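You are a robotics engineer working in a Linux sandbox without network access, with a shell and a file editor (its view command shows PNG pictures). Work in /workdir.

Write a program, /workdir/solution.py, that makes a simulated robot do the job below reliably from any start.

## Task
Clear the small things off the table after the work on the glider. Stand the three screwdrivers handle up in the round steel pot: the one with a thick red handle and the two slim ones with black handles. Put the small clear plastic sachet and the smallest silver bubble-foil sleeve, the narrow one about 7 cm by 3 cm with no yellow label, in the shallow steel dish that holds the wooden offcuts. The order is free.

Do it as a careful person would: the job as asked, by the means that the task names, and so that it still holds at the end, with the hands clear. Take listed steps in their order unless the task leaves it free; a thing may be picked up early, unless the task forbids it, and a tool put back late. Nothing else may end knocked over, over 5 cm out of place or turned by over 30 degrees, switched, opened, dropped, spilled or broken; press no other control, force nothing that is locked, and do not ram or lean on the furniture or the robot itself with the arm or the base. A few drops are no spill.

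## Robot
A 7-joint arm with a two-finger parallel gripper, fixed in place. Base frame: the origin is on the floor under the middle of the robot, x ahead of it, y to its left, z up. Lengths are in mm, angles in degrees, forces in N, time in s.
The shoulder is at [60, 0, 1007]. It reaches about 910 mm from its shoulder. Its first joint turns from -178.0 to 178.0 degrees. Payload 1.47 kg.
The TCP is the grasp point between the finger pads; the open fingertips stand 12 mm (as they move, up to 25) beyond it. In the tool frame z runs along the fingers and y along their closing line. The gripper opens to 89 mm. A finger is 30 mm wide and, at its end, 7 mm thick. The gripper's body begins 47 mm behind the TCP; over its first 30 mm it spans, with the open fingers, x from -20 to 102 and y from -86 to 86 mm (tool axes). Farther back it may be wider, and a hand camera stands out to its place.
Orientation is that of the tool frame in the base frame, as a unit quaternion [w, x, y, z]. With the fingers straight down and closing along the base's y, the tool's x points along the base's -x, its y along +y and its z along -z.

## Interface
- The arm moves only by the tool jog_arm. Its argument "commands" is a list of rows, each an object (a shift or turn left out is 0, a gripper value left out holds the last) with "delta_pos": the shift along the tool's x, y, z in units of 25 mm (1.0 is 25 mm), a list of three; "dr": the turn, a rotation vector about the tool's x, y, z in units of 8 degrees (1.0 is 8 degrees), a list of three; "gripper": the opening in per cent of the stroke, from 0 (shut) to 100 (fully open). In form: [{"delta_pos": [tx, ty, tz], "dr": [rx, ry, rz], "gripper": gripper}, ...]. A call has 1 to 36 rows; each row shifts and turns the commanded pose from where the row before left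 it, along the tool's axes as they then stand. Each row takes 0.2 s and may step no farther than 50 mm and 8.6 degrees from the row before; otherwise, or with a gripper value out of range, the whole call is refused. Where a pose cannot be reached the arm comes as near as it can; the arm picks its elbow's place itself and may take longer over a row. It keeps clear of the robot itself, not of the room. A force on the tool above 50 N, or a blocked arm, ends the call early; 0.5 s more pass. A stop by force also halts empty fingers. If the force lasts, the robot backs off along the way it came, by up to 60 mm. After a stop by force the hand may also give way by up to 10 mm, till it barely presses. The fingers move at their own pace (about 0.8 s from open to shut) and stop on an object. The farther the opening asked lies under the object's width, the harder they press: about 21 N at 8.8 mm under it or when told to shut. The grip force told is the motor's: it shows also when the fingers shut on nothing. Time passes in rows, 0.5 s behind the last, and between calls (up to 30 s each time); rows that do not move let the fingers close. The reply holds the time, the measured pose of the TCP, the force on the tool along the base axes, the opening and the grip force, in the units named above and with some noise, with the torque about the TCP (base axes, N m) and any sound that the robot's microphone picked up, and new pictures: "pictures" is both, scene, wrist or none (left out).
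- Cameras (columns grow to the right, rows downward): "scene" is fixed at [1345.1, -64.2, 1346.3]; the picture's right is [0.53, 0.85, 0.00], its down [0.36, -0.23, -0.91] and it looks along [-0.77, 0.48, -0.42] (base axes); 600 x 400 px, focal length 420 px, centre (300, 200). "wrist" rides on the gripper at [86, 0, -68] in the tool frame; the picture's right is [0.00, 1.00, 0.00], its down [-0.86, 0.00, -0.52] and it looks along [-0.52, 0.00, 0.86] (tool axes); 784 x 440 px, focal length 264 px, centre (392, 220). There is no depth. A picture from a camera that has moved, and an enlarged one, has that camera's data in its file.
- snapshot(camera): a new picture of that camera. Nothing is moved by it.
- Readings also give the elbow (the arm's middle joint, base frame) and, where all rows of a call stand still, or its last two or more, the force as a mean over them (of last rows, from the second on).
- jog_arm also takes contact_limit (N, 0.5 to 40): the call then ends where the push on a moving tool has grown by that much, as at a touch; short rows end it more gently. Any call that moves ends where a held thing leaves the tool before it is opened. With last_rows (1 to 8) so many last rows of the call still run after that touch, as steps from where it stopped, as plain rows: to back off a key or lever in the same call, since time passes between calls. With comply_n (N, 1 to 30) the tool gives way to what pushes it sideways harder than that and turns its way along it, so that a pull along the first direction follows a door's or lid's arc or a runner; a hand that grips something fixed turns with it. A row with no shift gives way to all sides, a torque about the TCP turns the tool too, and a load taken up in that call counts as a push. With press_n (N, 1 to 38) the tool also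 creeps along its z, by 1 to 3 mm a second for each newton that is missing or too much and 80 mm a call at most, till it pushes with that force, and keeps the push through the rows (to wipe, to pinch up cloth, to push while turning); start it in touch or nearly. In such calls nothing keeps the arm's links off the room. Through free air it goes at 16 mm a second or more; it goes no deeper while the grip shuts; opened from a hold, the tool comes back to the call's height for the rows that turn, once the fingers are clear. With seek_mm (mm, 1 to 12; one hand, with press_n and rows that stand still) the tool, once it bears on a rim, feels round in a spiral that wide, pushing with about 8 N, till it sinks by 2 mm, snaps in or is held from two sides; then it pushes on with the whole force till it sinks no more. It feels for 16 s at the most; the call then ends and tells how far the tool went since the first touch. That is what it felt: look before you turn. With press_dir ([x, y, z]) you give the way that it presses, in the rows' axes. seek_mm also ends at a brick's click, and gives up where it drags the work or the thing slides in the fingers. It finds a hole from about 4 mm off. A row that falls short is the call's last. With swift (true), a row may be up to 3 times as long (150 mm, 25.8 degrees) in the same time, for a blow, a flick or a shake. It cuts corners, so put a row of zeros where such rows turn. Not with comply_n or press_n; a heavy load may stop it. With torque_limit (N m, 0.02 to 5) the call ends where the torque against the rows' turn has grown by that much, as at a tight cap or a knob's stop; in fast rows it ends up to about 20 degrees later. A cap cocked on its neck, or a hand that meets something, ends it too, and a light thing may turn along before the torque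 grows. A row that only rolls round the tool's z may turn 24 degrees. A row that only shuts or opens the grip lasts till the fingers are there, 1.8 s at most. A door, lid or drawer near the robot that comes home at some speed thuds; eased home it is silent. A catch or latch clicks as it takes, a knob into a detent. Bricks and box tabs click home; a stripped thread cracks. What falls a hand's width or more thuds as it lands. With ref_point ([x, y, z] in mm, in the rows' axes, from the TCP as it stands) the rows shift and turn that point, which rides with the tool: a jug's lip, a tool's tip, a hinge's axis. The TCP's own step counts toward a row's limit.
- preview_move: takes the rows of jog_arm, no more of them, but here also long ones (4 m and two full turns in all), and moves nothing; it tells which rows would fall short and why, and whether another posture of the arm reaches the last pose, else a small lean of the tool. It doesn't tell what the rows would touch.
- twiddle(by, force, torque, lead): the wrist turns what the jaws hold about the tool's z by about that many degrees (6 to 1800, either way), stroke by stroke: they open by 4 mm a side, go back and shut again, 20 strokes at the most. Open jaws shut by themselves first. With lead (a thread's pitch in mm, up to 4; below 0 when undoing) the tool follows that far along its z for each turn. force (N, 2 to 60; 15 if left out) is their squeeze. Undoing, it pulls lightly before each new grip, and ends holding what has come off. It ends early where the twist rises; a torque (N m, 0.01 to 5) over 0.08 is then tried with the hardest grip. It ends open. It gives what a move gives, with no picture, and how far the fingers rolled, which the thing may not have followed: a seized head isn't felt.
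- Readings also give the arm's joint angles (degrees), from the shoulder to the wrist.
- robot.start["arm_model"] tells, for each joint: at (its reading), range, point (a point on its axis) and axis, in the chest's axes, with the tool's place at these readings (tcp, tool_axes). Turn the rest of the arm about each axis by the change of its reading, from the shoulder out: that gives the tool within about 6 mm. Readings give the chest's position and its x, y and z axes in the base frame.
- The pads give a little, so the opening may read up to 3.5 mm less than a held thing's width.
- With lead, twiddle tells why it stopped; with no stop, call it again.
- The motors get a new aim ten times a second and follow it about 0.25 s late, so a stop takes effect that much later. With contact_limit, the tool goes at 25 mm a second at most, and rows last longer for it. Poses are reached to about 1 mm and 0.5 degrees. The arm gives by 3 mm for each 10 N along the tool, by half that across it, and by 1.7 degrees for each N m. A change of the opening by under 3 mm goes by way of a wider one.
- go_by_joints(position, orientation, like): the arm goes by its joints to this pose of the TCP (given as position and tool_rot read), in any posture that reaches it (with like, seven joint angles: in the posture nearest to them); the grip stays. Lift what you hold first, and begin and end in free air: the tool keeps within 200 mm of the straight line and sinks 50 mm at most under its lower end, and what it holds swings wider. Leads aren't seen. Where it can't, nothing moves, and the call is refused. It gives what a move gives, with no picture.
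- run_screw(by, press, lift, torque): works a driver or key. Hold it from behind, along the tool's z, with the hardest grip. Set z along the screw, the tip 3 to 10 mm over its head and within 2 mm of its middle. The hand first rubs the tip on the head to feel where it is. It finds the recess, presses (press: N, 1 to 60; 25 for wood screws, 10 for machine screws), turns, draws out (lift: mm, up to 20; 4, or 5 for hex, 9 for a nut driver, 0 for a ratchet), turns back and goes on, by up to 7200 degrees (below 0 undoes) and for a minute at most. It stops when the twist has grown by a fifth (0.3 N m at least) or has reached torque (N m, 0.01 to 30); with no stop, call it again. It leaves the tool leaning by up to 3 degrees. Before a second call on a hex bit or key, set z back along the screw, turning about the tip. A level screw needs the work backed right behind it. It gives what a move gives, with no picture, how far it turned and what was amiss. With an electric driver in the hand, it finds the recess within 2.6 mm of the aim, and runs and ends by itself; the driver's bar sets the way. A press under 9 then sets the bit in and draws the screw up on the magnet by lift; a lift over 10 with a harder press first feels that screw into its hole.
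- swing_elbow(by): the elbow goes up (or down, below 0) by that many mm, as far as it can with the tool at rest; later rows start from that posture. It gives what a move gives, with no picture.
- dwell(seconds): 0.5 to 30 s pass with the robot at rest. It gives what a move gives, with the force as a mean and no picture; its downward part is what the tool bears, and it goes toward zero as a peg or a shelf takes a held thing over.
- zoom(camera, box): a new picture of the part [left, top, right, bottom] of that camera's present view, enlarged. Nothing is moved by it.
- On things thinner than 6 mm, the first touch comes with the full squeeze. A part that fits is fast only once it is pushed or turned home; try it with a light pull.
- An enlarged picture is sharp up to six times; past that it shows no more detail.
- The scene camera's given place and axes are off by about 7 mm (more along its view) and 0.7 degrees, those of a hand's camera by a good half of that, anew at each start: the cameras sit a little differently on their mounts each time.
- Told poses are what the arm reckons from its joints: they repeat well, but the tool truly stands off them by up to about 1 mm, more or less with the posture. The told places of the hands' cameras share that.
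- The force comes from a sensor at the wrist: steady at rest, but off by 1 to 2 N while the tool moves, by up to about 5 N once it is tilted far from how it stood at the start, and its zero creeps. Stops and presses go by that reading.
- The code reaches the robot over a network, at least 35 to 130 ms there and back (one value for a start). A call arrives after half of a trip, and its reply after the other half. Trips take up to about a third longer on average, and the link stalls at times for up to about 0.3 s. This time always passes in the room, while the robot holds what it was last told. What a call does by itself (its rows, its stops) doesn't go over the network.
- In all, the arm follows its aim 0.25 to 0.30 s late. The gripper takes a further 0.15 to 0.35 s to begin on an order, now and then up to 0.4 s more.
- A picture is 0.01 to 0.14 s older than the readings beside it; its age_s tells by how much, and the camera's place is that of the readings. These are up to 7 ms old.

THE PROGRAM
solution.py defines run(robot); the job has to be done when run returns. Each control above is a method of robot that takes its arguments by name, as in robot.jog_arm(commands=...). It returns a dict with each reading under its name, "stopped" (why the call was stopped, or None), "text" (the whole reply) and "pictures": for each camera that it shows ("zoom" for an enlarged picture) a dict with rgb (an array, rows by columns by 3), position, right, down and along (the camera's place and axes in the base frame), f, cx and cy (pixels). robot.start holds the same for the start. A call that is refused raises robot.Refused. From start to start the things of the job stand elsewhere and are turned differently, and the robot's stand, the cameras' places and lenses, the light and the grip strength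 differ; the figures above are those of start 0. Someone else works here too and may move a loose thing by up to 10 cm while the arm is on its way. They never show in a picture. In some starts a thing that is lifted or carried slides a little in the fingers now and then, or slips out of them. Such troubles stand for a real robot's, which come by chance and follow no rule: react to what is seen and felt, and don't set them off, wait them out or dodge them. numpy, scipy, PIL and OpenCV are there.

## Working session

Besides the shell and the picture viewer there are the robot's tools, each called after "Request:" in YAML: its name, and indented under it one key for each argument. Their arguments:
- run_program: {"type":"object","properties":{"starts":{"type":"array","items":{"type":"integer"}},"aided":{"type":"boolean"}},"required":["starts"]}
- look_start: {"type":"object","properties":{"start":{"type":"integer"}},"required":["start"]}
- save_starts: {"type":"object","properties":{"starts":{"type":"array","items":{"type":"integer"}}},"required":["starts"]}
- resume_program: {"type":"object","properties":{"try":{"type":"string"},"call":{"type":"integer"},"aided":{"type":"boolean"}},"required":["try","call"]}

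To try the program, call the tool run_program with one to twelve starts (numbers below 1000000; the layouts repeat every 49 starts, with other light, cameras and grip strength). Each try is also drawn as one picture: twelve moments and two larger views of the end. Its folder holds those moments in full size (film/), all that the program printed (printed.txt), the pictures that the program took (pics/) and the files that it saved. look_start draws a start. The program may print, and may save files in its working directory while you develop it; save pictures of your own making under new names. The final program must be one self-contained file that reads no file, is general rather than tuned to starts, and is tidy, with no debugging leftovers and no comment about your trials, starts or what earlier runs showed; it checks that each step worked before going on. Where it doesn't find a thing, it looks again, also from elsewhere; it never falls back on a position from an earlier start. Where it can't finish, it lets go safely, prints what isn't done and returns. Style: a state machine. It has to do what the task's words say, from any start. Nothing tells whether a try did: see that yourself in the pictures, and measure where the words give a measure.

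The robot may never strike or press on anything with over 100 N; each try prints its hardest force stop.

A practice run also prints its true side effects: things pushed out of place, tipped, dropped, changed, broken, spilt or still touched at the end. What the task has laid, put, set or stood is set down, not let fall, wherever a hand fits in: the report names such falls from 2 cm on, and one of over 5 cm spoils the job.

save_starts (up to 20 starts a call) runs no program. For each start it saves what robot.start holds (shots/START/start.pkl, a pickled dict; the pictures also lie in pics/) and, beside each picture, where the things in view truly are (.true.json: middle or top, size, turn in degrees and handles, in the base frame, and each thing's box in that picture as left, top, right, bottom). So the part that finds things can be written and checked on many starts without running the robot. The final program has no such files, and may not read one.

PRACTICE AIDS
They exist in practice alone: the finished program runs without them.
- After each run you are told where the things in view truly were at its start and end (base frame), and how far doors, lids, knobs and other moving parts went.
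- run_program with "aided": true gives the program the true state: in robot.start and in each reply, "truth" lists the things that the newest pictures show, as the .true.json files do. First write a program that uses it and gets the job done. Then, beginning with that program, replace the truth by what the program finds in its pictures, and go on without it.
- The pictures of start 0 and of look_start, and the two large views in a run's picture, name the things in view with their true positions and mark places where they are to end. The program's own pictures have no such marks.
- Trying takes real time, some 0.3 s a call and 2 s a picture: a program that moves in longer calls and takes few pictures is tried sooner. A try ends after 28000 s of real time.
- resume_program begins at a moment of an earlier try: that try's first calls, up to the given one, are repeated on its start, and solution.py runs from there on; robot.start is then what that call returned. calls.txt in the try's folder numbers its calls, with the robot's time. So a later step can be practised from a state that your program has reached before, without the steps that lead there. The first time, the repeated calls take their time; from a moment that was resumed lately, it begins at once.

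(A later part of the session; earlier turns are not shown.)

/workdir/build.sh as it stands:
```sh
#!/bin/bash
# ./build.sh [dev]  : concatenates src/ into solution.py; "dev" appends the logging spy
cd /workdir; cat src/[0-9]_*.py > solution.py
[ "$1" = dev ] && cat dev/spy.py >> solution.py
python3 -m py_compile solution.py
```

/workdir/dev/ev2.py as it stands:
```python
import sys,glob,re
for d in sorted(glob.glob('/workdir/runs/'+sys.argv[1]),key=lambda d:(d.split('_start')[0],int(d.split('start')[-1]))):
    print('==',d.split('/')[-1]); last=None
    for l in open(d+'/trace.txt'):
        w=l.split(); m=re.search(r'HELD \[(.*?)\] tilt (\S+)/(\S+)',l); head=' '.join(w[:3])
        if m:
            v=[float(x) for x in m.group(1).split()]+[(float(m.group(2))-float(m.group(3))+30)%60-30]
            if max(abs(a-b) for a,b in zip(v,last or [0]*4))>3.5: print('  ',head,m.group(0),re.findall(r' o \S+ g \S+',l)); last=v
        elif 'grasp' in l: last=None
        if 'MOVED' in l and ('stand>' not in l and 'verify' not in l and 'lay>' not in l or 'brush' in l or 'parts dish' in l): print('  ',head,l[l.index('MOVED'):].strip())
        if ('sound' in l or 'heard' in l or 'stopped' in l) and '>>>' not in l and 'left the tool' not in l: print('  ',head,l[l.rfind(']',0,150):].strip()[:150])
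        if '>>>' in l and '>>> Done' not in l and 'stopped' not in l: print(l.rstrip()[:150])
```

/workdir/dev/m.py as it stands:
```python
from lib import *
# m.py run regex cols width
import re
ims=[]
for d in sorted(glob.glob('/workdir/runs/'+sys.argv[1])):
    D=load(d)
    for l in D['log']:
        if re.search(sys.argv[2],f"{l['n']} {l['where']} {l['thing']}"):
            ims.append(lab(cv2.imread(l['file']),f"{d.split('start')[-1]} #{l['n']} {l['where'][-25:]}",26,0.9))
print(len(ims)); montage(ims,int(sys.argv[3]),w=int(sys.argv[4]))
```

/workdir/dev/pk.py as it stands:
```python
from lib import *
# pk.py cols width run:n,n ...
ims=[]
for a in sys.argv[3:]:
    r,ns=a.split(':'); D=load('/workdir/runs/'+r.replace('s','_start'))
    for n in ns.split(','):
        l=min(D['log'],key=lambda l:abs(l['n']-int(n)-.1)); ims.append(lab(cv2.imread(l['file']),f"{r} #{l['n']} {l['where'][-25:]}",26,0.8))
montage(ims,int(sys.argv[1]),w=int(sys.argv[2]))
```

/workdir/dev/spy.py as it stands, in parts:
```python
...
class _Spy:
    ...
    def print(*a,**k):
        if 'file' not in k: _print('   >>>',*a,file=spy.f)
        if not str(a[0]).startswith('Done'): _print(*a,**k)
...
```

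View /workdir/dev/a.png

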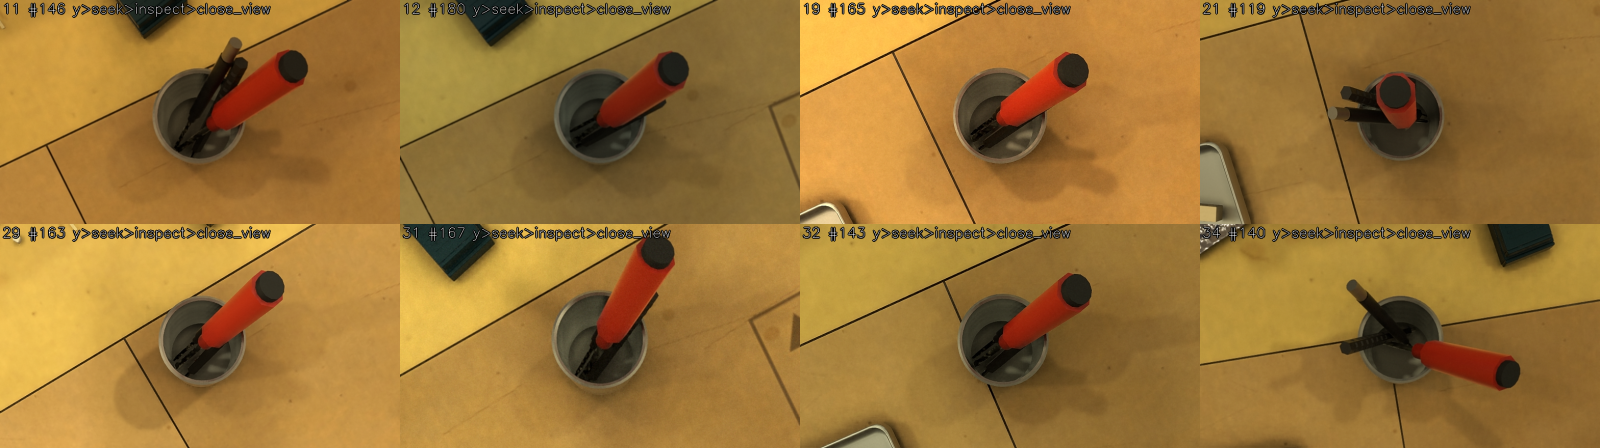

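```bash
cd /workdir; ./build.sh dev
```

```text
(no output)
```

Request:
run_program:
  starts: [13,14,15,16,17,20,22,23,24,26,27,28]
  aided: true

```text
start 13: the program ran to its end; ended at 343 s after 226 calls; force stops 0; side effects: none; picture: runs/011_start13/film.png
truly, at the start (base frame, mm): hex driver middle [654.0, -80.0, 804.0], turned 164.0 degrees; brush pot middle [563.0, -287.0, 840.0], turned -165.0 degrees; foam model stand middle [915.0, -62.0, 943.0], turned -90.0 degrees; precision screwdriver middle [293.0, -286.0, 804.0], turned -113.0 degrees; flat screwdriver middle [285.0, -418.0, 809.0], turned -10.0 degrees; padded propeller sleeve middle [536.0, 188.0, 804.0], turned 74.0 degrees; parts dish middle [450.0, -10.0, 809.0], turned -90.0 degrees; small spares sachet middle [373.0, 218.0, 802.0], turned 88.0 degrees; balsa offcut middle [436.0, -41.0, 810.0], turned -110.0 degrees; balsa offcut middle [448.0, -8.0, 810.0], turned -140.0 degrees; balsa offcut middle [460.0, 25.0, 810.0], turned -170.0 degrees
truly, at the end (base frame, mm): hex driver middle [555.0, -292.0, 854.0], turned -93.0 degrees; brush pot middle [563.0, -287.0, 840.0], turned -165.0 degrees; foam model stand middle [915.0, -62.0, 943.0], turned -90.0 degrees; precision screwdriver middle [566.0, -295.0, 858.0], turned -97.0 degrees; flat screwdriver middle [563.0, -293.0, 876.0], turned -98.0 degrees; padded propeller sleeve middle [472.0, -27.0, 808.0], turned 68.0 degrees; parts dish middle [453.0, -4.0, 809.0], turned -90.0 degrees; small spares sachet middle [428.0, 26.0, 806.0], turned 39.0 degrees; balsa offcut middle [453.0, -8.0, 810.0], turned -122.0 degrees; balsa offcut middle [432.0, -35.0, 810.0], turned -98.0 degrees; balsa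 offcut middle [463.0, 30.0, 810.0], turned -170.0 degrees; port aileron middle [801.0, 109.0, 1086.0], turned to 0.0 degrees (shut -18.0, open 18.0); carbon glider wing middle [819.0, -50.0, 1095.0], turned -90.0 degrees; starboard aileron middle [798.0, -208.0, 1086.0], turned to 5.5 degrees (shut -18.0, open 18.0); padded wing sleeve middle [716.0, -24.0, 806.0], turned -90.0 degrees; padded tail sleeve middle [735.0, 112.0, 805.0], turned -90.0 degrees
truly, parts that move: starboard aileron turns from -18 (shut) to 18 (open) degrees: 5.5 at the start, 5.5 to 5.5 on the way, 5.5 at the end; port aileron turns from -18 (shut) to 18 (open) degrees: 0 at the start, 0 to 0 on the way, 0 at the end; servo tester knob turns from -70 (shut) to 70 (open) degrees: 0 at the start, 0 to 0 on the way, 0 at the end; checker test button slides from 0 (shut) to 2 (open) mm: -0 at the start, -0 to -0 on the way, -0 at the end
grasp: the fingers came down on something

start 14: the program ran to its end; ended at 351 s after 233 calls; force stops 0; side effects: none; picture: runs/011_start14/film.png
truly, at the start (base frame, mm): hex driver middle [519.0, 476.0, 804.0], turned -151.0 degrees; brush pot middle [527.0, 284.0, 840.0], turned 126.0 degrees; foam model stand middle [691.0, 673.0, 943.0], turned -45.0 degrees; precision screwdriver middle [489.0, 82.0, 804.0], turned 120.0 degrees; flat screwdriver middle [400.0, 223.0, 809.0], turned 114.0 degrees; padded propeller sleeve middle [235.0, 546.0, 804.0], turned -142.0 degrees; parts dish middle [325.0, 382.0, 809.0], turned -45.0 degrees; small spares sachet middle [139.0, 415.0, 802.0], turned -23.0 degrees; balsa offcut middle [308.0, 414.0, 810.0], turned -125.0 degrees; balsa offcut middle [322.0, 382.0,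 810.0], turned -95.0 degrees; balsa offcut middle [337.0, 350.0, 810.0], turned -65.0 degrees; port aileron middle [489.0, 714.0, 1086.0], turned to 0.0 degrees (shut -18.0, open 18.0)
truly, at the end (base frame, mm): hex driver middle [525.0, 293.0, 856.0], turned 107.0 degrees; brush pot middle [527.0, 284.0, 840.0], turned 126.0 degrees; foam model stand middle [691.0, 673.0, 943.0], turned -45.0 degrees; precision screwdriver middle [517.0, 288.0, 858.0], turned 108.0 degrees; flat screwdriver middle [533.0, 294.0, 873.0], turned 86.0 degrees; padded propeller sleeve middle [353.0, 383.0, 808.0], turned 119.0 degrees; parts dish middle [325.0, 383.0, 809.0], turned -45.0 degrees; small spares sachet middle [283.0, 389.0, 806.0], turned 76.0 degrees; balsa offcut middle [336.0, 350.0, 810.0], turned -64.0 degrees; balsa offcut middle [321.0, 382.0, 810.0], turned -95.0 degrees; balsa offcut middle [307.0, 415.0, 810.0], turned -125.0 degrees; port aileron middle [489.0, 714.0, 1086.0], turned to 0.0 degrees (shut -18.0, open 18.0); carbon glider wing middle [614.0, 614.0, 1095.0], turned -45.0 degrees
truly, parts that move: port aileron turns from -18 (shut) to 18 (open) degrees: 0 at the start, 0 to 0 on the way, 0 at the end; starboard aileron turns from -18 (shut) to 18 (open) degrees: 5.5 at the start, 5.5 to 5.5 on the way, 5.5 at the end; servo tester knob turns from -70 (shut) to 70 (open) degrees: 0 at the start, 0 to 0 on the way, 0 at the end; checker test button slides from 0 (shut) to 2 (open) mm: -0 at the start, -0 to -0 on the way, -0 at the end
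stand: stopped in row 11: the held thing left the tool; the commanded pose is now the measured one

start 15: the program ran to its end; ended at 318 s after 208 calls; force stops 0; side effects: none; picture: runs/011_start15/film.png
truly, at the start (base frame, mm): hex driver middle [554.0, 441.0, 804.0], turned -151.0 degrees; brush pot middle [668.0, 97.0, 840.0], turned 6.0 degrees; foam model stand middle [726.0, 638.0, 943.0], turned -45.0 degrees; precision screwdriver middle [501.0, 6.0, 804.0], turned -15.0 degrees; flat screwdriver middle [359.0, 78.0, 809.0], turned 13.0 degrees; padded propeller sleeve middle [278.0, 470.0, 804.0], turned 49.0 degrees; parts dish middle [361.0, 346.0, 809.0], turned -45.0 degrees; balsa offcut middle [343.0, 378.0, 810.0], turned -125.0 degrees; balsa offcut middle [358.0, 346.0, 810.0], turned -95.0 degrees; balsa offcut middle [373.0, 315.0, 810.0], turned -65.0 degrees; port aileron middle [524.0, 679.0, 1086.0], turned to 0.0 degrees (shut -18.0, open 18.0); port pushrod middle [638.0, 577.0, 1093.0], slid to -0.0 (shut -3.0, open 3.0); starboard pushrod middle [649.0, 563.0, 1093.0], slid to -0.7 (shut -3.0, open 3.0); carbon glider wing middle [650.0, 579.0, 1095.0], turned -45.0 degrees
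truly, at the end (base frame, mm): hex driver middle [682.0, 89.0, 859.0], turned -5.0 degrees; brush pot middle [668.0, 97.0, 840.0], turned 6.0 degrees; foam model stand middle [726.0, 638.0, 943.0], turned -45.0 degrees; precision screwdriver middle [667.0, 87.0, 858.0], turned -55.0 degrees; flat screwdriver middle [674.0, 92.0, 874.0], turned -48.0 degrees; padded propeller sleeve middle [393.0, 345.0, 808.0], turned 119.0 degrees; parts dish middle [360.0, 347.0, 809.0], turned -45.0 degrees; small spares sachet middle [325.0, 358.0, 806.0], turned -96.0 degrees; balsa offcut middle [373.0, 315.0, 810.0], turned -65.0 degrees; balsa offcut middle [360.0, 346.0, 810.0], turned -93.0 degrees; balsa offcut middle [343.0, 379.0, 810.0], turned -125.0 degrees; port aileron middle [524.0, 679.0, 1086.0], turned to 0.0 degrees (shut -18.0, open 18.0); carbon glider wing middle [650.0, 579.0, 1095.0], turned -45.0 degrees
truly, parts that move: port aileron turns from -18 (shut) to 18 (open) degrees: 0 at the start, 0 to 0 on the way, 0 at the end; port pushrod slides from -3 (shut) to 3 (open) mm: -0 at the start, -0 to -0 on the way, -0 at the end; starboard pushrod slides from -3 (shut) to 3 (open) mm: -0.7 at the start, -0.7 to -0.7 on the way, -0.7 at the end; starboard aileron turns from -18 (shut) to 18 (open) degrees: 5.5 at the start, 5.5 to 5.5 on the way, 5.5 at the end; checker test button slides from 0 (shut) to 2 (open) mm: -0 at the start, -0 to -0 on the way, -0 at the end; charger mode dial turns from -35 (shut) to 35 (open) degrees: -35 at the start, -35 to -35 on the way, -35 at the end; servo tester knob turns from -70 (shut) to 70 (open) degrees: 0 at the start, 0 to 0 on the way, 0 at the end

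start 16: the program ran to its end; ended at 348 s after 230 calls; force stops 0; side effects: none; picture: runs/011_start16/film.png
truly, at the start (base frame, mm): hex driver middle [589.0, 476.0, 804.0], turned -151.0 degrees; brush pot middle [653.0, 290.0, 840.0], turned -24.0 degrees; foam model stand middle [762.0, 673.0, 943.0], turned -45.0 degrees; precision screwdriver middle [667.0, 71.0, 804.0], turned 135.0 degrees; flat screwdriver middle [340.0, 216.0, 809.0], turned -22.0 degrees; padded propeller sleeve middle [293.0, 594.0, 804.0], turned 138.0 degrees; parts dish middle [396.0, 382.0, 809.0], turned -45.0 degrees; small spares sachet middle [209.0, 455.0, 802.0], turned -144.0 degrees
truly, at the end (base frame, mm): brush pot middle [653.0, 290.0, 840.0], turned -24.0 degrees; foam model stand middle [762.0, 673.0, 943.0], turned -45.0 degrees; precision screwdriver middle [661.0, 291.0, 858.0], turned -19.0 degrees; flat screwdriver middle [655.0, 282.0, 875.0], turned -32.0 degrees; padded propeller sleeve middle [426.0, 381.0, 808.0], turned 112.0 degrees; parts dish middle [395.0, 383.0, 809.0], turned -45.0 degrees; small spares sachet middle [361.0, 394.0, 806.0], turned -97.0 degrees; balsa offcut middle [407.0, 351.0, 810.0], turned -65.0 degrees; balsa offcut middle [395.0, 382.0, 810.0], turned -94.0 degrees; balsa offcut middle [377.0, 415.0, 810.0], turned -125.0 degrees
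truly, parts that move: starboard aileron turns from -18 (shut) to 18 (open) degrees: 5.5 at the start, 5.5 to 5.5 on the way, 5.5 at the end; port aileron turns from -18 (shut) to 18 (open) degrees: 0 at the start, 0 to 0 on the way, 0 at the end; second folding propeller half turns from 0 (shut) to 85 (open) degrees: -0 at the start, -0 to -0 on the way, -0 at the end
grasp: the all-black screwdriver slipped out
lay: stopped in row 9: the held thing left the tool; the commanded pose is now the measured one

start 17: the program ran to its end; ended at 303 s after 198 calls; force stops 0; side effects: none; picture: runs/011_start17/film.png
truly, at the start (base frame, mm): hex driver middle [554.0, 441.0, 804.0], turned -151.0 degrees; brush pot middle [550.0, 252.0, 840.0], turned 66.0 degrees; foam model stand middle [726.0, 638.0, 943.0], turned -45.0 degrees; precision screwdriver middle [559.0, 33.0, 804.0], turned 116.0 degrees; flat screwdriver middle [260.0, 238.0, 809.0], turned -53.0 degrees; padded propeller sleeve middle [380.0, 471.0, 804.0], turned -76.0 degrees; parts dish middle [360.0, 347.0, 809.0], turned -45.0 degrees; small spares sachet middle [247.0, 413.0, 802.0], turned -21.0 degrees; balsa offcut middle [343.0, 378.0, 810.0], turned -125.0 degrees; balsa offcut middle [358.0, 347.0, 810.0], turned -95.0 degrees; balsa offcut middle [373.0, 315.0, 810.0], turned -65.0 degrees
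truly, at the end (base frame, mm): hex driver middle [548.0, 242.0, 855.0], turned -43.0 degrees; brush pot middle [550.0, 252.0, 840.0], turned 66.0 degrees; foam model stand middle [726.0, 638.0, 943.0], turned -45.0 degrees; precision screwdriver middle [559.0, 250.0, 858.0], turned -47.0 degrees; flat screwdriver middle [552.0, 247.0, 875.0], turned -43.0 degrees; padded propeller sleeve middle [389.0, 347.0, 808.0], turned 111.0 degrees; parts dish middle [360.0, 348.0, 809.0], turned -45.0 degrees; small spares sachet middle [323.0, 357.0, 806.0], turned -111.0 degrees; balsa offcut middle [372.0, 316.0, 810.0], turned -65.0 degrees; balsa offcut middle [357.0, 348.0, 810.0], turned -95.0 degrees; balsa offcut middle [342.0, 380.0, 810.0], turned -125.0 degrees
truly, parts that move: port aileron turns from -18 (shut) to 18 (open) degrees: 0 at the start, 0 to 0 on the way, 0 at the end; starboard aileron turns from -18 (shut) to 18 (open) degrees: 5.5 at the start, 5.5 to 5.5 on the way, 5.5 at the end; checker test button slides from 0 (shut) to 2 (open) mm: -0 at the start, -0 to -0 on the way, -0 at the end; servo tester knob turns from -70 (shut) to 70 (open) degrees: 0 at the start, 0 to 0 on the way, 0 at the end
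approach: the red screwdriver no longer shows in its place

start 20: the program ran to its end; ended at 286 s after 186 calls; force stops 0; side effects: none; picture: runs/011_start20/film.png
truly, at the start (base frame, mm): hex driver middle [554.0, 441.0, 804.0], turned -151.0 degrees; brush pot middle [534.0, 212.0, 840.0], turned -175.0 degrees; foam model stand middle [726.0, 638.0, 943.0], turned -45.0 degrees; precision screwdriver middle [551.0, -5.0, 804.0], turned 175.0 degrees; flat screwdriver middle [424.0, 115.0, 809.0], turned 150.0 degrees; padded propeller sleeve middle [319.0, 472.0, 804.0], turned -61.0 degrees; parts dish middle [360.0, 347.0, 809.0], turned -45.0 degrees; small spares sachet middle [247.0, 300.0, 802.0], turned -173.0 degrees; balsa offcut middle [373.0, 315.0, 810.0], turned -65.0 degrees
truly, at the end (base frame, mm): hex driver middle [535.0, 202.0, 854.0], turned -28.0 degrees; brush pot middle [534.0, 212.0, 840.0], turned -175.0 degrees; foam model stand middle [726.0, 638.0, 943.0], turned -45.0 degrees; precision screwdriver middle [543.0, 212.0, 858.0], turned -37.0 degrees; flat screwdriver middle [538.0, 208.0, 875.0], turned -41.0 degrees; padded propeller sleeve middle [382.0, 349.0, 808.0], turned 107.0 degrees; parts dish middle [356.0, 350.0, 809.0], turned -46.0 degrees; small spares sachet middle [316.0, 354.0, 806.0], turned 76.0 degrees; balsa offcut middle [367.0, 317.0, 810.0], turned -64.0 degrees; balsa offcut middle [356.0, 349.0, 810.0], turned -86.0 degrees; balsa offcut middle [339.0, 382.0, 810.0], turned -126.0 degrees; port pushrod middle [638.0, 577.0, 1093.0], slid to -0.0 (shut -3.0, open 3.0)
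truly, parts that move: starboard aileron turns from -18 (shut) to 18 (open) degrees: 5.5 at the start, 5.5 to 5.5 on the way, 5.5 at the end; port pushrod slides from -3 (shut) to 3 (open) mm: -0 at the start, -0 to -0 on the way, -0 at the end; port aileron turns from -18 (shut) to 18 (open) degrees: 0 at the start, 0 to 0 on the way, 0 at the end

start 22: the program ran to its end; ended at 318 s after 213 calls; force stops 0; side effects: none; picture: runs/011_start22/film.png
truly, at the start (base frame, mm): hex driver middle [589.0, 476.0, 804.0], turned -151.0 degrees; brush pot middle [597.0, 250.0, 840.0], turned 157.0 degrees; foam model stand middle [761.0, 674.0, 943.0], turned -45.0 degrees; precision screwdriver middle [634.0, 58.0, 804.0], turned -167.0 degrees; flat screwdriver middle [494.0, 26.0, 809.0], turned -18.0 degrees; padded propeller sleeve middle [283.0, 603.0, 804.0], turned 88.0 degrees; parts dish middle [396.0, 382.0, 809.0], turned -45.0 degrees; small spares sachet middle [249.0, 418.0, 802.0], turned 75.0 degrees; balsa offcut middle [408.0, 350.0, 810.0], turned -65.0 degrees; balsa offcut middle [393.0, 382.0, 810.0], turned -95.0 degrees; balsa offcut middle [378.0, 414.0, 810.0], turned -125.0 degrees
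truly, at the end (base frame, mm): hex driver middle [598.0, 240.0, 854.0], turned -29.0 degrees; brush pot middle [597.0, 250.0, 840.0], turned 157.0 degrees; foam model stand middle [761.0, 674.0, 943.0], turned -45.0 degrees; precision screwdriver middle [606.0, 249.0, 858.0], turned -36.0 degrees; flat screwdriver middle [601.0, 246.0, 875.0], turned -33.0 degrees; padded propeller sleeve middle [425.0, 384.0, 808.0], turned 120.0 degrees; parts dish middle [395.0, 384.0, 809.0], turned -45.0 degrees; small spares sachet middle [352.0, 390.0, 806.0], turned 84.0 degrees; balsa offcut middle [406.0, 350.0, 810.0], turned -57.0 degrees; balsa offcut middle [392.0, 384.0, 810.0], turned -95.0 degrees; balsa offcut middle [378.0, 416.0, 810.0], turned -125.0 degrees
truly, parts that move: starboard aileron turns from -18 (shut) to 18 (open) degrees: 5.5 at the start, 5.5 to 5.5 on the way, 5.5 at the end; checker test button slides from 0 (shut) to 2 (open) mm: -0 at the start, -0 to -0 on the way, -0 at the end; port aileron turns from -18 (shut) to 18 (open) degrees: 0 at the start, 0 to 0 on the way, 0 at the end; servo tester knob turns from -70 (shut) to 70 (open) degrees: 0 at the start, 0 to 0 on the way, 0 at the end

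start 23: the program ran to its end; ended at 273 s after 182 calls; force stops 0; side effects: none; picture: runs/011_start23/film.png
truly, at the start (base frame, mm): hex driver middle [654.0, -30.0, 804.0], turned 164.0 degrees; brush pot middle [493.0, -120.0, 840.0], turned 99.0 degrees; foam model stand middle [915.0, -13.0, 943.0], turned -90.0 degrees; precision screwdriver middle [361.0, -344.0, 804.0], turned -137.0 degrees; flat screwdriver middle [312.0, -219.0, 809.0], turned 169.0 degrees; padded propeller sleeve middle [476.0, 275.0, 804.0], turned 139.0 degrees; parts dish middle [450.0, 40.0, 809.0], turned -90.0 degrees; small spares sachet middle [355.0, 195.0, 802.0], turned 101.0 degrees; hex key holder middle [671.0, -254.0, 810.0], turned 102.0 degrees; balsa offcut middle [436.0, 9.0, 810.0], turned -110.0 degrees
truly, at the end (base frame, mm): hex driver middle [490.0, -128.0, 854.0], turned -63.0 degrees; brush pot middle [493.0, -120.0, 840.0], turned 99.0 degrees; foam model stand middle [915.0, -13.0, 943.0], turned -90.0 degrees; precision screwdriver middle [501.0, -125.0, 858.0], turned -70.0 degrees; flat screwdriver middle [485.0, -131.0, 874.0], turned -95.0 degrees; padded propeller sleeve middle [471.0, 19.0, 808.0], turned 68.0 degrees; parts dish middle [452.0, 39.0, 809.0], turned -89.0 degrees; small spares sachet middle [426.0, 75.0, 806.0], turned 40.0 degrees; balsa offcut middle [436.0, 8.0, 810.0], turned -101.0 degrees; balsa offcut middle [450.0, 41.0, 810.0], turned -139.0 degrees; balsa offcut middle [462.0, 74.0, 810.0], turned -169.0 degrees
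truly, parts that move: starboard aileron turns from -18 (shut) to 18 (open) degrees: 5.5 at the start, 5.5 to 5.5 on the way, 5.5 at the end; port aileron turns from -18 (shut) to 18 (open) degrees: 0 at the start, 0 to 0 on the way, 0 at the end; second folding propeller half turns from 0 (shut) to 85 (open) degrees: -0 at the start, -0 to -0 on the way, -0 at the end; servo tester knob turns from -70 (shut) to 70 (open) degrees: 0 at the start, 0 to 0 on the way, 0 at the end

start 24: the program ran to its end; ended at 330 s after 226 calls; force stops 0; side effects: none; picture: runs/011_start24/film.png
truly, at the start (base frame, mm): hex driver middle [589.0, 406.0, 804.0], turned -151.0 degrees; brush pot middle [580.0, 144.0, 840.0], turned 103.0 degrees; foam model stand middle [761.0, 603.0, 943.0], turned -45.0 degrees; precision screwdriver middle [721.0, -32.0, 804.0], turned -60.0 degrees; flat screwdriver middle [590.0, -17.0, 809.0], turned -77.0 degrees; padded propeller sleeve middle [300.0, 490.0, 804.0], turned 98.0 degrees; parts dish middle [396.0, 311.0, 809.0], turned -45.0 degrees; small spares sachet middle [209.0, 358.0, 802.0], turned 76.0 degrees; balsa offcut middle [378.0, 343.0, 810.0], turned -125.0 degrees; balsa offcut middle [393.0, 311.0, 810.0], turned -95.0 degrees; balsa offcut middle [408.0, 279.0, 810.0], turned -65.0 degrees; port aileron middle [559.0, 644.0, 1086.0], turned to 0.0 degrees (shut -18.0, open 18.0); carbon glider wing middle [685.0, 544.0, 1095.0], turned -45.0 degrees
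truly, at the end (base frame, mm): hex driver middle [580.0, 137.0, 854.0], turned -41.0 degrees; brush pot middle [580.0, 144.0, 840.0], turned 103.0 degrees; foam model stand middle [761.0, 603.0, 943.0], turned -45.0 degrees; precision screwdriver middle [590.0, 144.0, 858.0], turned -45.0 degrees; flat screwdriver middle [584.0, 140.0, 875.0], turned -50.0 degrees; padded propeller sleeve middle [428.0, 311.0, 808.0], turned 119.0 degrees; parts dish middle [396.0, 312.0, 809.0], turned -45.0 degrees; small spares sachet middle [358.0, 316.0, 806.0], turned 84.0 degrees; balsa offcut middle [409.0, 280.0, 810.0], turned -65.0 degrees; balsa offcut middle [394.0, 312.0, 810.0], turned -95.0 degrees; balsa offcut middle [378.0, 344.0, 810.0], turned -125.0 degrees; port aileron middle [559.0, 644.0, 1086.0], turned to 0.0 degrees (shut -18.0, open 18.0); carbon glider wing middle [685.0, 544.0, 1095.0], turned -45.0 degrees
truly, parts that move: port aileron turns from -18 (shut) to 18 (open) degrees: 0 at the start, 0 to 0 on the way, 0 at the end; starboard aileron turns from -18 (shut) to 18 (open) degrees: 5.5 at the start, 5.5 to 5.5 on the way, 5.5 at the end; checker test button slides from 0 (shut) to 2 (open) mm: -0 at the start, -0 to -0 on the way, -0 at the end; charger mode dial turns from -35 (shut) to 35 (open) degrees: -35 at the start, -35 to -35 on the way, -35 at the end; servo tester knob turns from -70 (shut) to 70 (open) degrees: 0 at the start, 0 to 0 on the way, 0 at the end

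start 26: the program ran to its end; ended at 353 s after 245 calls; force stops 0; side effects: none; picture: runs/011_start26/film.png
truly, at the start (base frame, mm): hex driver middle [625.0, 441.0, 804.0], turned -151.0 degrees; brush pot middle [683.0, 247.0, 840.0], turned -79.0 degrees; foam model stand middle [797.0, 638.0, 943.0], turned -45.0 degrees; precision screwdriver middle [680.0, -35.0, 804.0], turned -17.0 degrees; flat screwdriver middle [359.0, 167.0, 809.0], turned -165.0 degrees; padded propeller sleeve middle [290.0, 511.0, 804.0], turned -9.0 degrees; parts dish middle [431.0, 346.0, 809.0], turned -45.0 degrees; small spares sachet middle [209.0, 372.0, 802.0], turned -27.0 degrees; balsa offcut middle [414.0, 378.0, 810.0], turned -125.0 degrees; balsa offcut middle [429.0, 346.0, 810.0], turned -95.0 degrees; balsa offcut middle [443.0, 315.0, 810.0], turned -65.0 degrees
truly, at the end (base frame, mm): hex driver middle [684.0, 238.0, 854.0], turned -32.0 degrees; brush pot middle [683.0, 247.0, 840.0], turned -79.0 degrees; foam model stand middle [797.0, 638.0, 943.0], turned -45.0 degrees; precision screwdriver middle [693.0, 251.0, 858.0], turned -33.0 degrees; flat screwdriver middle [688.0, 244.0, 875.0], turned -41.0 degrees; padded propeller sleeve middle [466.0, 341.0, 813.0], turned 112.0 degrees; parts dish middle [432.0, 346.0, 809.0], turned -45.0 degrees; small spares sachet middle [396.0, 359.0, 806.0], turned -96.0 degrees; balsa offcut middle [444.0, 314.0, 810.0], turned -65.0 degrees; balsa offcut middle [429.0, 346.0, 810.0], turned -95.0 degrees; balsa offcut middle [414.0, 378.0, 810.0], turned -125.0 degrees
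truly, parts that move: starboard aileron turns from -18 (shut) to 18 (open) degrees: 5.5 at the start, 5.5 to 5.5 on the way, 5.5 at the end; checker test button slides from 0 (shut) to 2 (open) mm: -0 at the start, -0 to -0 on the way, -0 at the end; port aileron turns from -18 (shut) to 18 (open) degrees: 0 at the start, 0 to 0 on the way, 0 at the end; servo tester knob turns from -70 (shut) to 70 (open) degrees: 0 at the start, 0 to 0 on the way, 0 at the end

start 27: the program ran to its end; ended at 325 s after 210 calls; force stops 0; side effects: none; picture: runs/011_start27/film.png
truly, at the start (base frame, mm): hex driver middle [589.0, 406.0, 804.0], turned -151.0 degrees; brush pot middle [668.0, 199.0, 840.0], turned 174.0 degrees; foam model stand middle [761.0, 603.0, 943.0], turned -45.0 degrees; precision screwdriver middle [578.0, 2.0, 804.0], turned 138.0 degrees; flat screwdriver middle [333.0, 117.0, 809.0], turned 84.0 degrees; padded propeller sleeve middle [374.0, 483.0, 804.0], turned 45.0 degrees; parts dish middle [396.0, 311.0, 809.0], turned -45.0 degrees; small spares sachet middle [161.0, 354.0, 802.0], turned -25.0 degrees; balsa offcut middle [378.0, 343.0, 810.0], turned -125.0 degrees; balsa offcut middle [393.0, 311.0, 810.0], turned -95.0 degrees; balsa offcut middle [408.0, 279.0, 810.0], turned -65.0 degrees
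truly, at the end (base frame, mm): hex driver middle [667.0, 189.0, 855.0], turned -40.0 degrees; brush pot middle [668.0, 199.0, 840.0], turned 174.0 degrees; foam model stand middle [761.0, 603.0, 943.0], turned -45.0 degrees; precision screwdriver middle [677.0, 192.0, 860.0], turned -23.0 degrees; flat screwdriver middle [673.0, 196.0, 876.0], turned -47.0 degrees; padded propeller sleeve middle [426.0, 312.0, 808.0], turned 111.0 degrees; parts dish middle [394.0, 313.0, 809.0], turned -45.0 degrees; small spares sachet middle [359.0, 325.0, 806.0], turned -96.0 degrees; balsa offcut middle [406.0, 281.0, 810.0], turned -65.0 degrees; balsa offcut middle [396.0, 311.0, 810.0], turned -96.0 degrees; balsa offcut middle [377.0, 344.0, 810.0], turned -125.0 degrees; port aileron middle [559.0, 644.0, 1086.0], turned to 0.0 degrees (shut -18.0, open 18.0); carbon glider wing middle [685.0, 544.0, 1095.0], turned -45.0 degrees
truly, parts that move: port aileron turns from -18 (shut) to 18 (open) degrees: 0 at the start, 0 to 0 on the way, 0 at the end; starboard aileron turns from -18 (shut) to 18 (open) degrees: 5.5 at the start, 5.5 to 5.5 on the way, 5.5 at the end; checker test button slides from 0 (shut) to 2 (open) mm: -0 at the start, -0 to -0 on the way, -0 at the end; servo tester knob turns from -70 (shut) to 70 (open) degrees: 0 at the start, 0 to 0 on the way, 0 at the end; top table drawer unit drawer slides from 0 (shut) to 445 (open) mm: 0 at the start, 0 to 0 on the way, 0 at the end
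grasp: the red screwdriver slipped out

start 28: the program ran to its end; ended at 322 s after 210 calls; force stops 0; side effects: none; picture: runs/011_start28/film.png
truly, at the start (base frame, mm): hex driver middle [554.0, 441.0, 804.0], turned -151.0 degrees; brush pot middle [718.0, 95.0, 840.0], turned 22.0 degrees; foam model stand middle [726.0, 638.0, 943.0], turned -45.0 degrees; precision screwdriver middle [535.0, 17.0, 804.0], turned -174.0 degrees; flat screwdriver middle [614.0, 188.0, 809.0], turned 24.0 degrees; padded propeller sleeve middle [271.0, 488.0, 804.0], turned 47.0 degrees; parts dish middle [360.0, 347.0, 809.0], turned -45.0 degrees; small spares sachet middle [205.0, 406.0, 802.0], turned 39.0 degrees; balsa offcut middle [373.0, 315.0, 810.0], turned -65.0 degrees; balsa offcut middle [358.0, 347.0, 810.0], turned -95.0 degrees
truly, at the end (base frame, mm): hex driver middle [714.0, 86.0, 854.0], turned -59.0 degrees; brush pot middle [718.0, 95.0, 840.0], turned 22.0 degrees; foam model stand middle [726.0, 638.0, 943.0], turned -45.0 degrees; precision screwdriver middle [726.0, 90.0, 858.0], turned -69.0 degrees; flat screwdriver middle [720.0, 90.0, 881.0], turned -88.0 degrees; padded propeller sleeve middle [390.0, 347.0, 808.0], turned 112.0 degrees; parts dish middle [359.0, 348.0, 809.0], turned -45.0 degrees; small spares sachet middle [317.0, 354.0, 806.0], turned 84.0 degrees; balsa offcut middle [371.0, 316.0, 810.0], turned -65.0 degrees; balsa offcut middle [357.0, 348.0, 810.0], turned -95.0 degrees; balsa offcut middle [342.0, 380.0, 810.0], turned -125.0 degrees; port aileron middle [524.0, 679.0, 1086.0], turned to 0.0 degrees (shut -18.0, open 18.0); carbon glider wing middle [650.0, 579.0, 1095.0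], turned -45.0 degrees
truly, parts that move: port aileron turns from -18 (shut) to 18 (open) degrees: 0 at the start, 0 to 0 on the way, 0 at the end; starboard aileron turns from -18 (shut) to 18 (open) degrees: 5.5 at the start, 5.5 to 5.5 on the way, 5.5 at the end; checker test button slides from 0 (shut) to 2 (open) mm: -0 at the start, -0 to -0 on the way, -0 at the end; servo tester knob turns from -70 (shut) to 70 (open) degrees: 0 at the start, 0 to 0 on the way, 0 at the end
```

```bash
cd /workdir/dev; python3 ev2.py '011*'; python3 m.py '011*' 'verify.*close.*(red|sachet)' 6 330
```

```text
== 011_start13
   38 t59 grasp>move MOVED hex driver [-54 31 0] tilt 0
   >>> grasp: the fingers came down on something
   191 t296 lay>grip MOVED padded propeller sleeve [2 0 -7] tilt 0 MOVED parts dish [4 -1 0] tilt 0
   219 t335 lay>grip MOVED padded propeller sleeve [-1 6 0] tilt 0 MOVED parts dish [-1 7 0] tilt 0
== 011_start14
   46 t67 stand>travel HELD [-145 -37 124] tilt 120/12 [' o 0.0 g 22.4']
   97 t145 stand>feel HELD [-1 -0 3] tilt 94/80 [' o 8.9 g 28.1']
   156 t237 stand>move HELD [-0 -1 4] tilt 92/90 [' o 18.1 g 28.3']
   190 t285 grasp>shift>move HELD [-3 -3 4] tilt 4/0 [' o 24.4 g 9.2']
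   218 t324 grasp>shift>move HELD [4 2 1] tilt 0/0 [' o 28.9 g 14.0']
== 011_start15
   46 t73 stand>travel HELD [-3 1 4] tilt 93/90 [' o 7.6 g 24.0']
   193 t298 grasp>shift>move HELD [4 1 1] tilt 0/0 [' o 28.7 g 13.0']
== 011_start16
   44 t67 grasp>shift>move HELD [-23 -1 21] tilt 0/0 [' o 0.0 g 22.7']
   >>> grasp: the all-black screwdriver slipped out
   95 t147 stand>travel HELD [-3 -0 4] tilt 86/82 [' o 8.2 g 27.8']
   164 t253 grasp>shift>move HELD [-4 -2 2] tilt 0/0 [' o 24.4 g 11.0']
   166 t257 lay>travel HELD [-85 -41 36] tilt 0/0 [' o 20.8 g 0.0']
== 011_start17
   99 t160 approach>travel MOVED flat screwdriver [36 -73 0] tilt 0
   >>> approach: the red screwdriver no longer shows in its place
   154 t238 grasp>shift>move HELD [-4 -3 1] tilt 0/0 [' o 24.5 g 6.3']
== 011_start20
   142 t219 grasp>shift>move HELD [-4 -3 1] tilt 1/0 [' o 24.4 g 8.0']
   178 t276 lay>grip MOVED padded propeller sleeve [-5 2 0] tilt 0 MOVED parts dish [-4 3 0] tilt 0
== 011_start22
   138 t217 stand>feel HELD [2 -1 4] tilt 90/90 [' o 18.1 g 28.1']
== 011_start23
== 011_start24
   44 t64 grasp>shift>move HELD [-1 -1 -4] tilt 1/0 [' o 8.8 g 27.5']
   74 t110 grasp>shift>move HELD [1 -0 -4] tilt 1/0 [' o 8.4 g 28.1']
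   97 t147 stand>travel HELD [2 -2 -5] tilt 90/90 [' o 8.4 g 27.4']
   128 t194 grasp>shift>move HELD [8 -0 -4] tilt 0/0 [' o 18.0 g 27.9']
   153 t236 stand>feel HELD [2 -0 -4] tilt 90/90 [' o 18.0 g 27.5']
   187 t280 lay>feel HELD [3 2 -4] tilt 1/0 [' o 24.4 g 8.1']
   211 t311 grasp>shift>move HELD [-3 -2 -4] tilt 0/0 [' o 28.8 g 15.7']
== 011_start26
   141 t204 grasp>shift>move HELD [5 0 -1] tilt 0/0 [' o 17.9 g 24.0']
   201 t295 lay>travel HELD [-6 2 0] tilt 2/0 [' o 24.3 g 6.2']
   204 t300 lay>feel HELD [-5 2 1] tilt 10/0 [' o 24.3 g 6.6']
== 011_start27
   107 t170 grasp>shift>move HELD [-21 1 21] tilt 0/0 [' o 0.0 g 17.4']
   >>> grasp: the red screwdriver slipped out
== 011_start28
   130 t207 grasp>shift>move HELD [-2 0 4] tilt 4/0 [' o 18.0 g 27.6']
   195 t301 grasp>shift>move HELD [-4 -1 1] tilt 0/0 [' o 28.8 g 16.3']
24
```

View /workdir/dev/a.png

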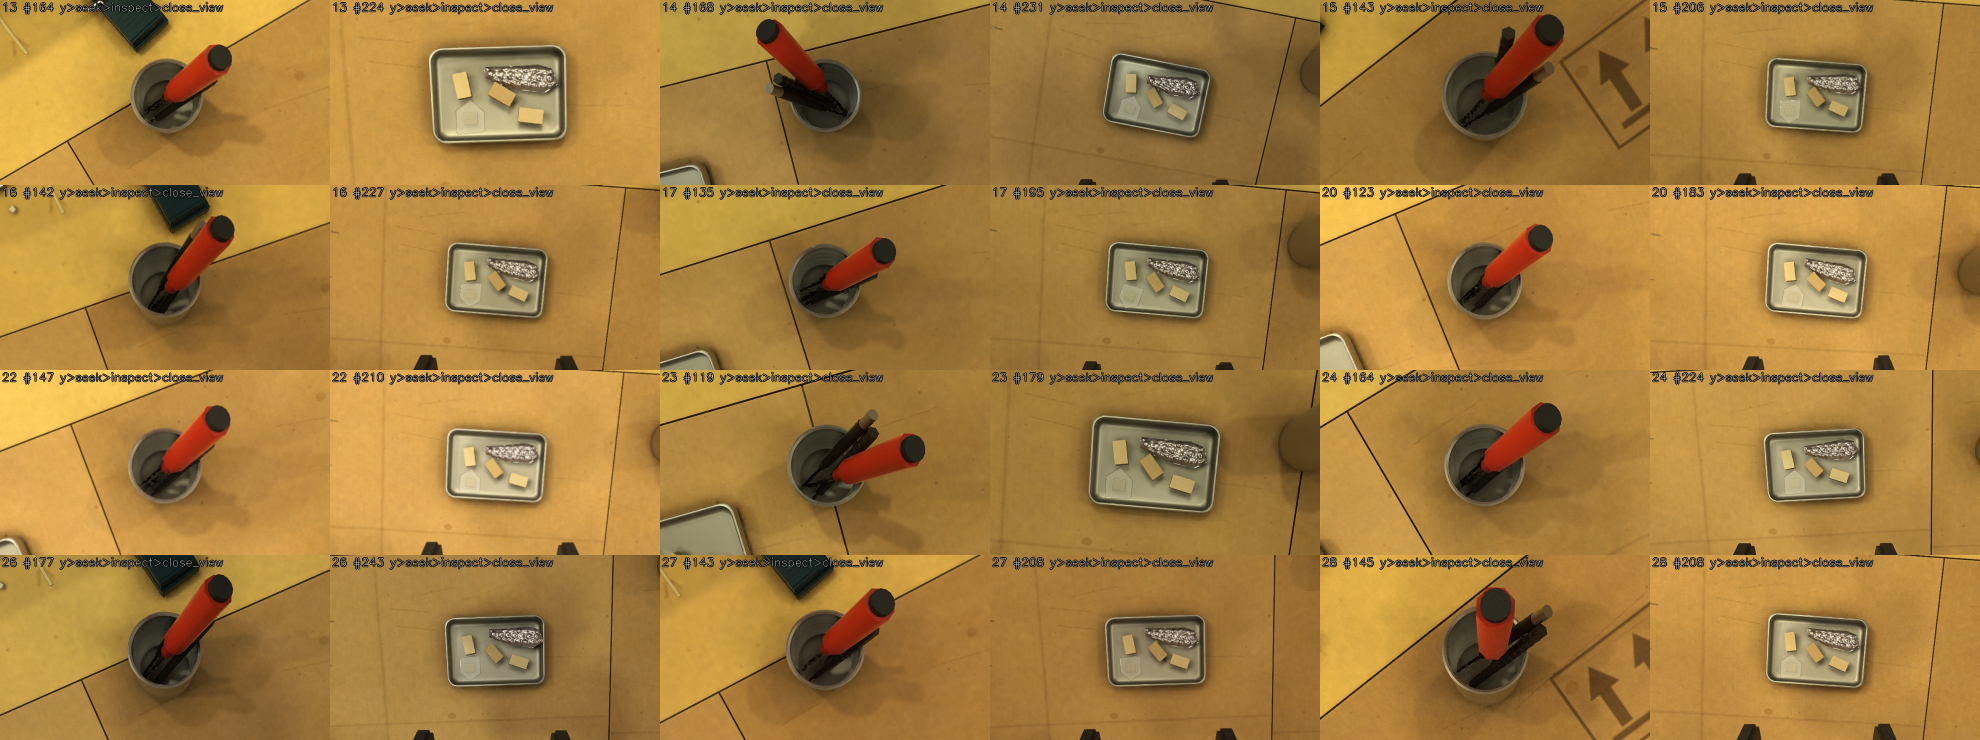

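```bash
cd /workdir/dev; grep -E '^(18[4-9]|19[0-2]|21[2-9]|220) ' ../runs/011_start13/trace.txt | sed -E 's/q \[[^]]*\]//' | cut -c1-230; grep -E '^(19[6-9]|20[0-8]) ' ../runs/011_start26/trace.txt | sed -E 's/q \[[^]]*\]//' | cut -c1-200; cat dp.py; python3 pk.py 3 640 011s13:189,217,224 011s26:202,205,212
```

```text
185 t289 lay>travel [466.5 -44.4 859.0 82.1 -0.2] o 24.4 g 13.3 F [0.3 -0.1 0.2]     HELD [0 3 -0] tilt 1/0
186   PIC lay>view  HELD [0 3 -0] tilt 1/0
187 t290 lay>feel [466.9 -44.1 846.9 82.6 0.3] o 24.4 g 12.5 F [0.3 -0.2 0.2]     HELD [1 3 -0] tilt 1/0
188 t294 lay>feel [467.5 -44.5 835.2 82.6 0.3] o 24.4 g 13.2 F [0.0 -0.2 0.4]  TOUCH   HELD [1 2 0] tilt 1/0
189   PIC lay>view  HELD [1 2 0] tilt 1/0
190 t295 lay>shift>move [467.5 -44.6 835.3 82.6 0.5] o 24.4 g 13.2 F [0.2 -0.3 0.1]     HELD [0 2 -1] tilt 1/1
191 t296 lay>grip [467.5 -44.6 835.3 82.6 0.5] o 28.3 g 0.1 F [0.2 -0.2 0.2]     MOVED padded propeller sleeve [2 0 -7] tilt 0 MOVED parts dish [4 -1 0] tilt 0
192 t299 lay>shift>move [467.2 -44.1 875.9 82.6 0.3] o 28.3 g 0.1 F [0.2 0.0 -0.1]    
213 t326 lay>travel [430.0 22.1 861.0 1.3 -0.2] o 28.9 g 21.2 F [0.3 -0.2 0.1]     HELD [-2 -1 -0] tilt 0/0
214   PIC lay>view  HELD [-2 -1 -0] tilt 0/0
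215 t328 lay>feel [430.5 22.3 848.0 0.7 -0.1] o 28.9 g 20.7 F [0.0 -0.4 0.3]     HELD [-2 -1 -1] tilt 0/0
216 t332 lay>feel [430.9 22.5 830.1 0.8 0.3] o 28.9 g 20.8 F [0.2 -0.4 0.6]  TOUCH   HELD [-2 -1 -0] tilt 1/1
217   PIC lay>view  HELD [-2 -1 -0] tilt 1/1
218 t333 lay>shift>move [430.8 22.6 830.2 1.1 0.3] o 28.9 g 20.7 F [0.1 -0.4 0.2]     HELD [-2 -2 -0] tilt 1/1
219 t335 lay>grip [430.8 22.6 830.4 1.1 0.3] o 32.8 g 0.1 F [0.2 -0.3 0.1]     MOVED padded propeller sleeve [-1 6 0] tilt 0 MOVED parts dish [-1 7 0] tilt 0
220 t337 lay>shift>move [430.5 22.7 870.4 1.1 0.3] o 32.8 g 0.0 F [0.2 -0.2 0.2]    
196 t286 grasp>shift>move [278.6 512.0 825.9 5.2 -0.0] o 40.8 g 0.0 F [-0.2 -0.5 -0.1]    
197   PIC grasp>view 
198 t287 grasp>grip [278.7 512.0 825.8 5.2 -0.0] o 24.3 g 6.5 F [-0.1 -0.4 0.0]    
199 t289 grasp>shift>move [278.2 512.0 856.0 5.2 -0.0] o 24.3 g 7.7 F [-0.5 -0.1 0.1]     HELD [1 2 -1] tilt 0/0
201 t295 lay>travel [466.3 335.3 859.0 127.3 0.4] o 24.3 g 6.2 F [-0.6 0.2 -0.1]     HELD [-6 2 0] tilt 2/0
202   PIC lay>view  HELD [-6 2 0] tilt 2/0
203 t297 lay>feel [467.8 335.7 847.4 127.8 -0.1] o 24.3 g 6.2 F [-0.5 -0.1 -0.1]     HELD [-5 1 -0] tilt 2/0
204 t300 lay>feel [467.4 336.4 835.5 127.8 -0.2] o 24.3 g 6.6 F [-0.3 -0.3 1.1]  TOUCH   HELD [-5 2 1] tilt 10/0
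205   PIC lay>view  HELD [-5 2 1] tilt 10/0
206 t301 lay>shift>move [467.7 335.7 835.8 127.8 -0.1] o 24.3 g 6.1 F [-0.3 0.0 0.4]     HELD [-6 2 1] tilt 10/0
207 t303 lay>grip [467.7 335.7 835.8 127.8 -0.1] o 27.5 g 0.0 F [0.0 -0.1 0.0]    
208 t306 lay>shift>move [467.3 336.4 876.1 127.8 -0.1] o 27.5 g 0.1 F [-0.6 -0.1 -0.1]    
from lib import *
ims=[]
for st in (1,2,8,5):
    D=load(f'../runs/008_start{st}'); L=D['log']; known=[]; prev=None
    for th in (SLEEVE,SACHET):
        c=[l for l in L if l['thing']==th.name and 'locate' in l['where'] and 'close' in l['where']]
        v=vw(D,c[0]); s=find(v,D['table'],[DISH],c[0]['places'][DISH.name][0],109,0.5)[DISH][0]
        P=Contents(v,D['table'],DISH,s)
        if prev: known=[P.gain(prev,[])]
        prev=P
        l=[l for l in L if l['thing']==th.name and l['where']=='lay>view'][0]; h=l['hold']
        print('there',still_there(vw(D,l),D['table'],DISH,s),[still_there(vw(D,l),D['table'],DISH,Sighting(s.xy+heading(a)*20,s.yaw,1)) for a in range(0,360,45)].count(True))
        res=[]
        for dx in (-18,-12,-6,0,6,12,18):
            if th is SACHET: dx/=2
            H=Hold(th,h['origin'],h['axis'],h['opening'],h['outline']+[dx,0])
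            res.append((min(P.spots(H,known),key=lambda r:r[0]),dx))
        print(st,th.name,[(dx,round(float(r[0]),1)) for r,dx in res])
        for (r,xy,yaw),dx in [res[3]]+([min(res,key=lambda r:r[0][0])] if th is SLEEVE else []):
            im=cv2.cvtColor(np.clip(128+P.light*150,0,255).astype('u1'),8); im=cv2.resize(im,None,fx=1.5,fy=1.5)
            px=lambda p:(((turned(p-s.xy,-s.yaw)+P.half_size)/P.MM)*1.5).astype('i4')
            for m in [P.wood(),P.to_wall>0]+known:
                cs,_=cv2.findContours(m.astype('u1'),0,1); cv2.polylines(im,[(c_*1.5).astype('i4') for c_ in cs],True,(0,0,255))
            cv2.polylines(im,[px(xy+turned((h['outline']+[dx,0])*[1,-1],yaw))],True,(255,0,0))
            o=h['opening']/2
            for sg in(1,-1): cv2.polylines(im,[px(xy+turned(sg*np.array([(-15,o),(15,o),(15,o+7),(-15,o+7)]),yaw))],True,(0,255,0))
            ims.append(im)
montage(ims,3)
```

View /workdir/dev/a.png

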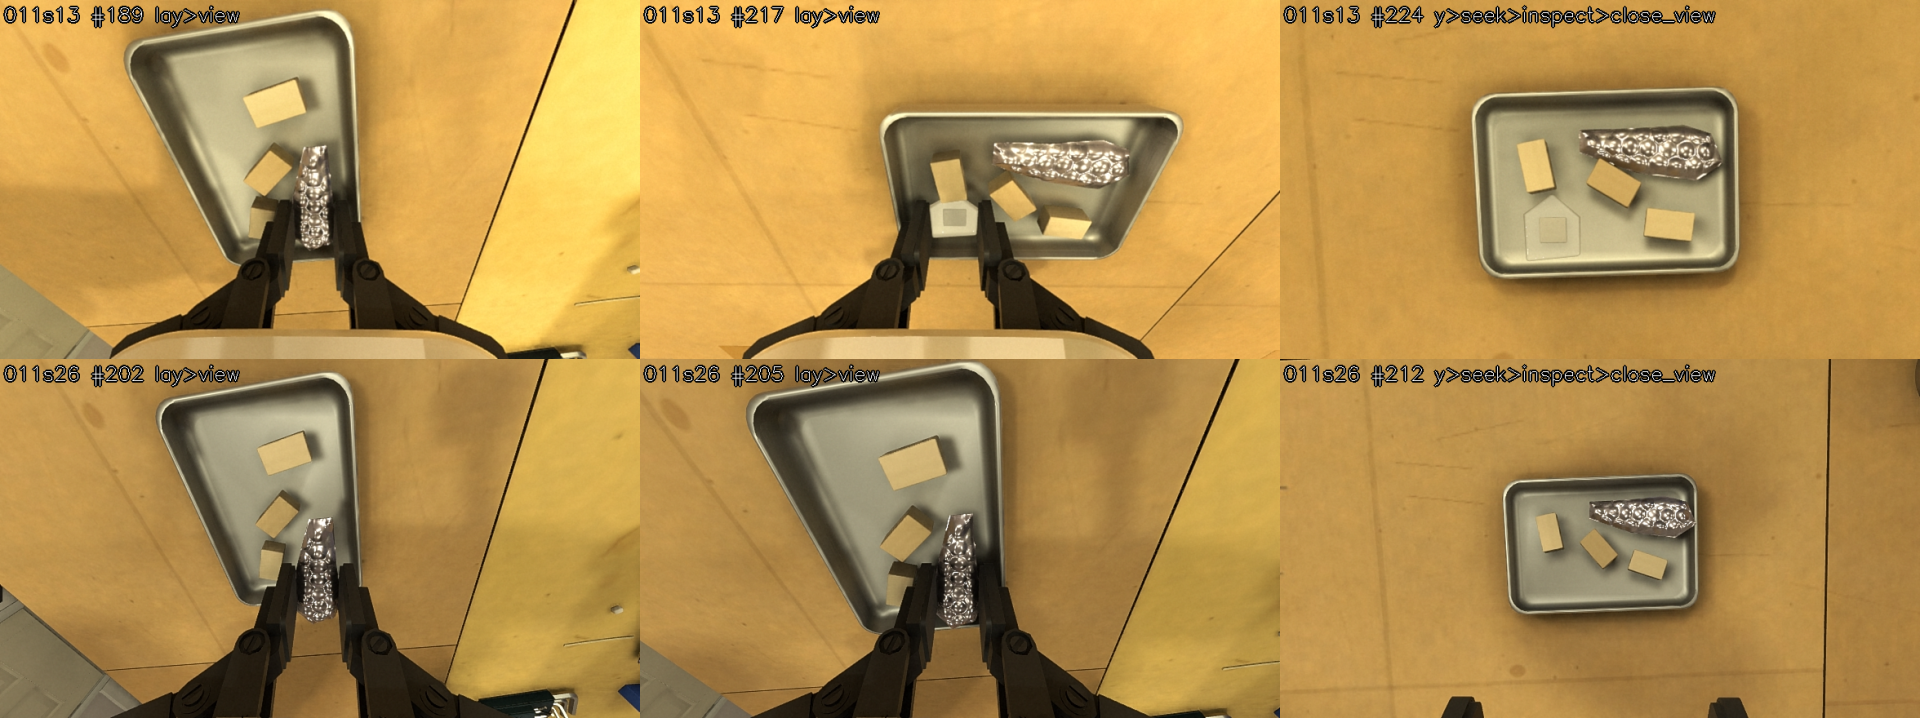

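```bash
cd /workdir; sed -n '216,221p' runs/011_start13/calls.txt | cut -c1-200; cat > solution.py <<'EOF'
def show(robot,l):
    r=robot.snapshot(camera='wrist')
    print(l,[(t['name'][:6],[round(x,1) for x in t['centre']]) for t in r['truth'] if t['name'] in('parts dish','small spares sachet')])
def run(robot):
    show(robot,'before')
    for o in (26.0,29.4):
        r=robot.jog_arm(commands=[{'gripper':o/.89},{},{}]); print(r['time'],r['opening'],r['grip_force'],r['force']); show(robot,o)
EOF
```

```text
216 332.1 s jog_arm
217 332.2 s snapshot
218 333.4 s jog_arm
219 334.8 s jog_arm
220 337.3 s jog_arm
221 337.4 s preview_move
```

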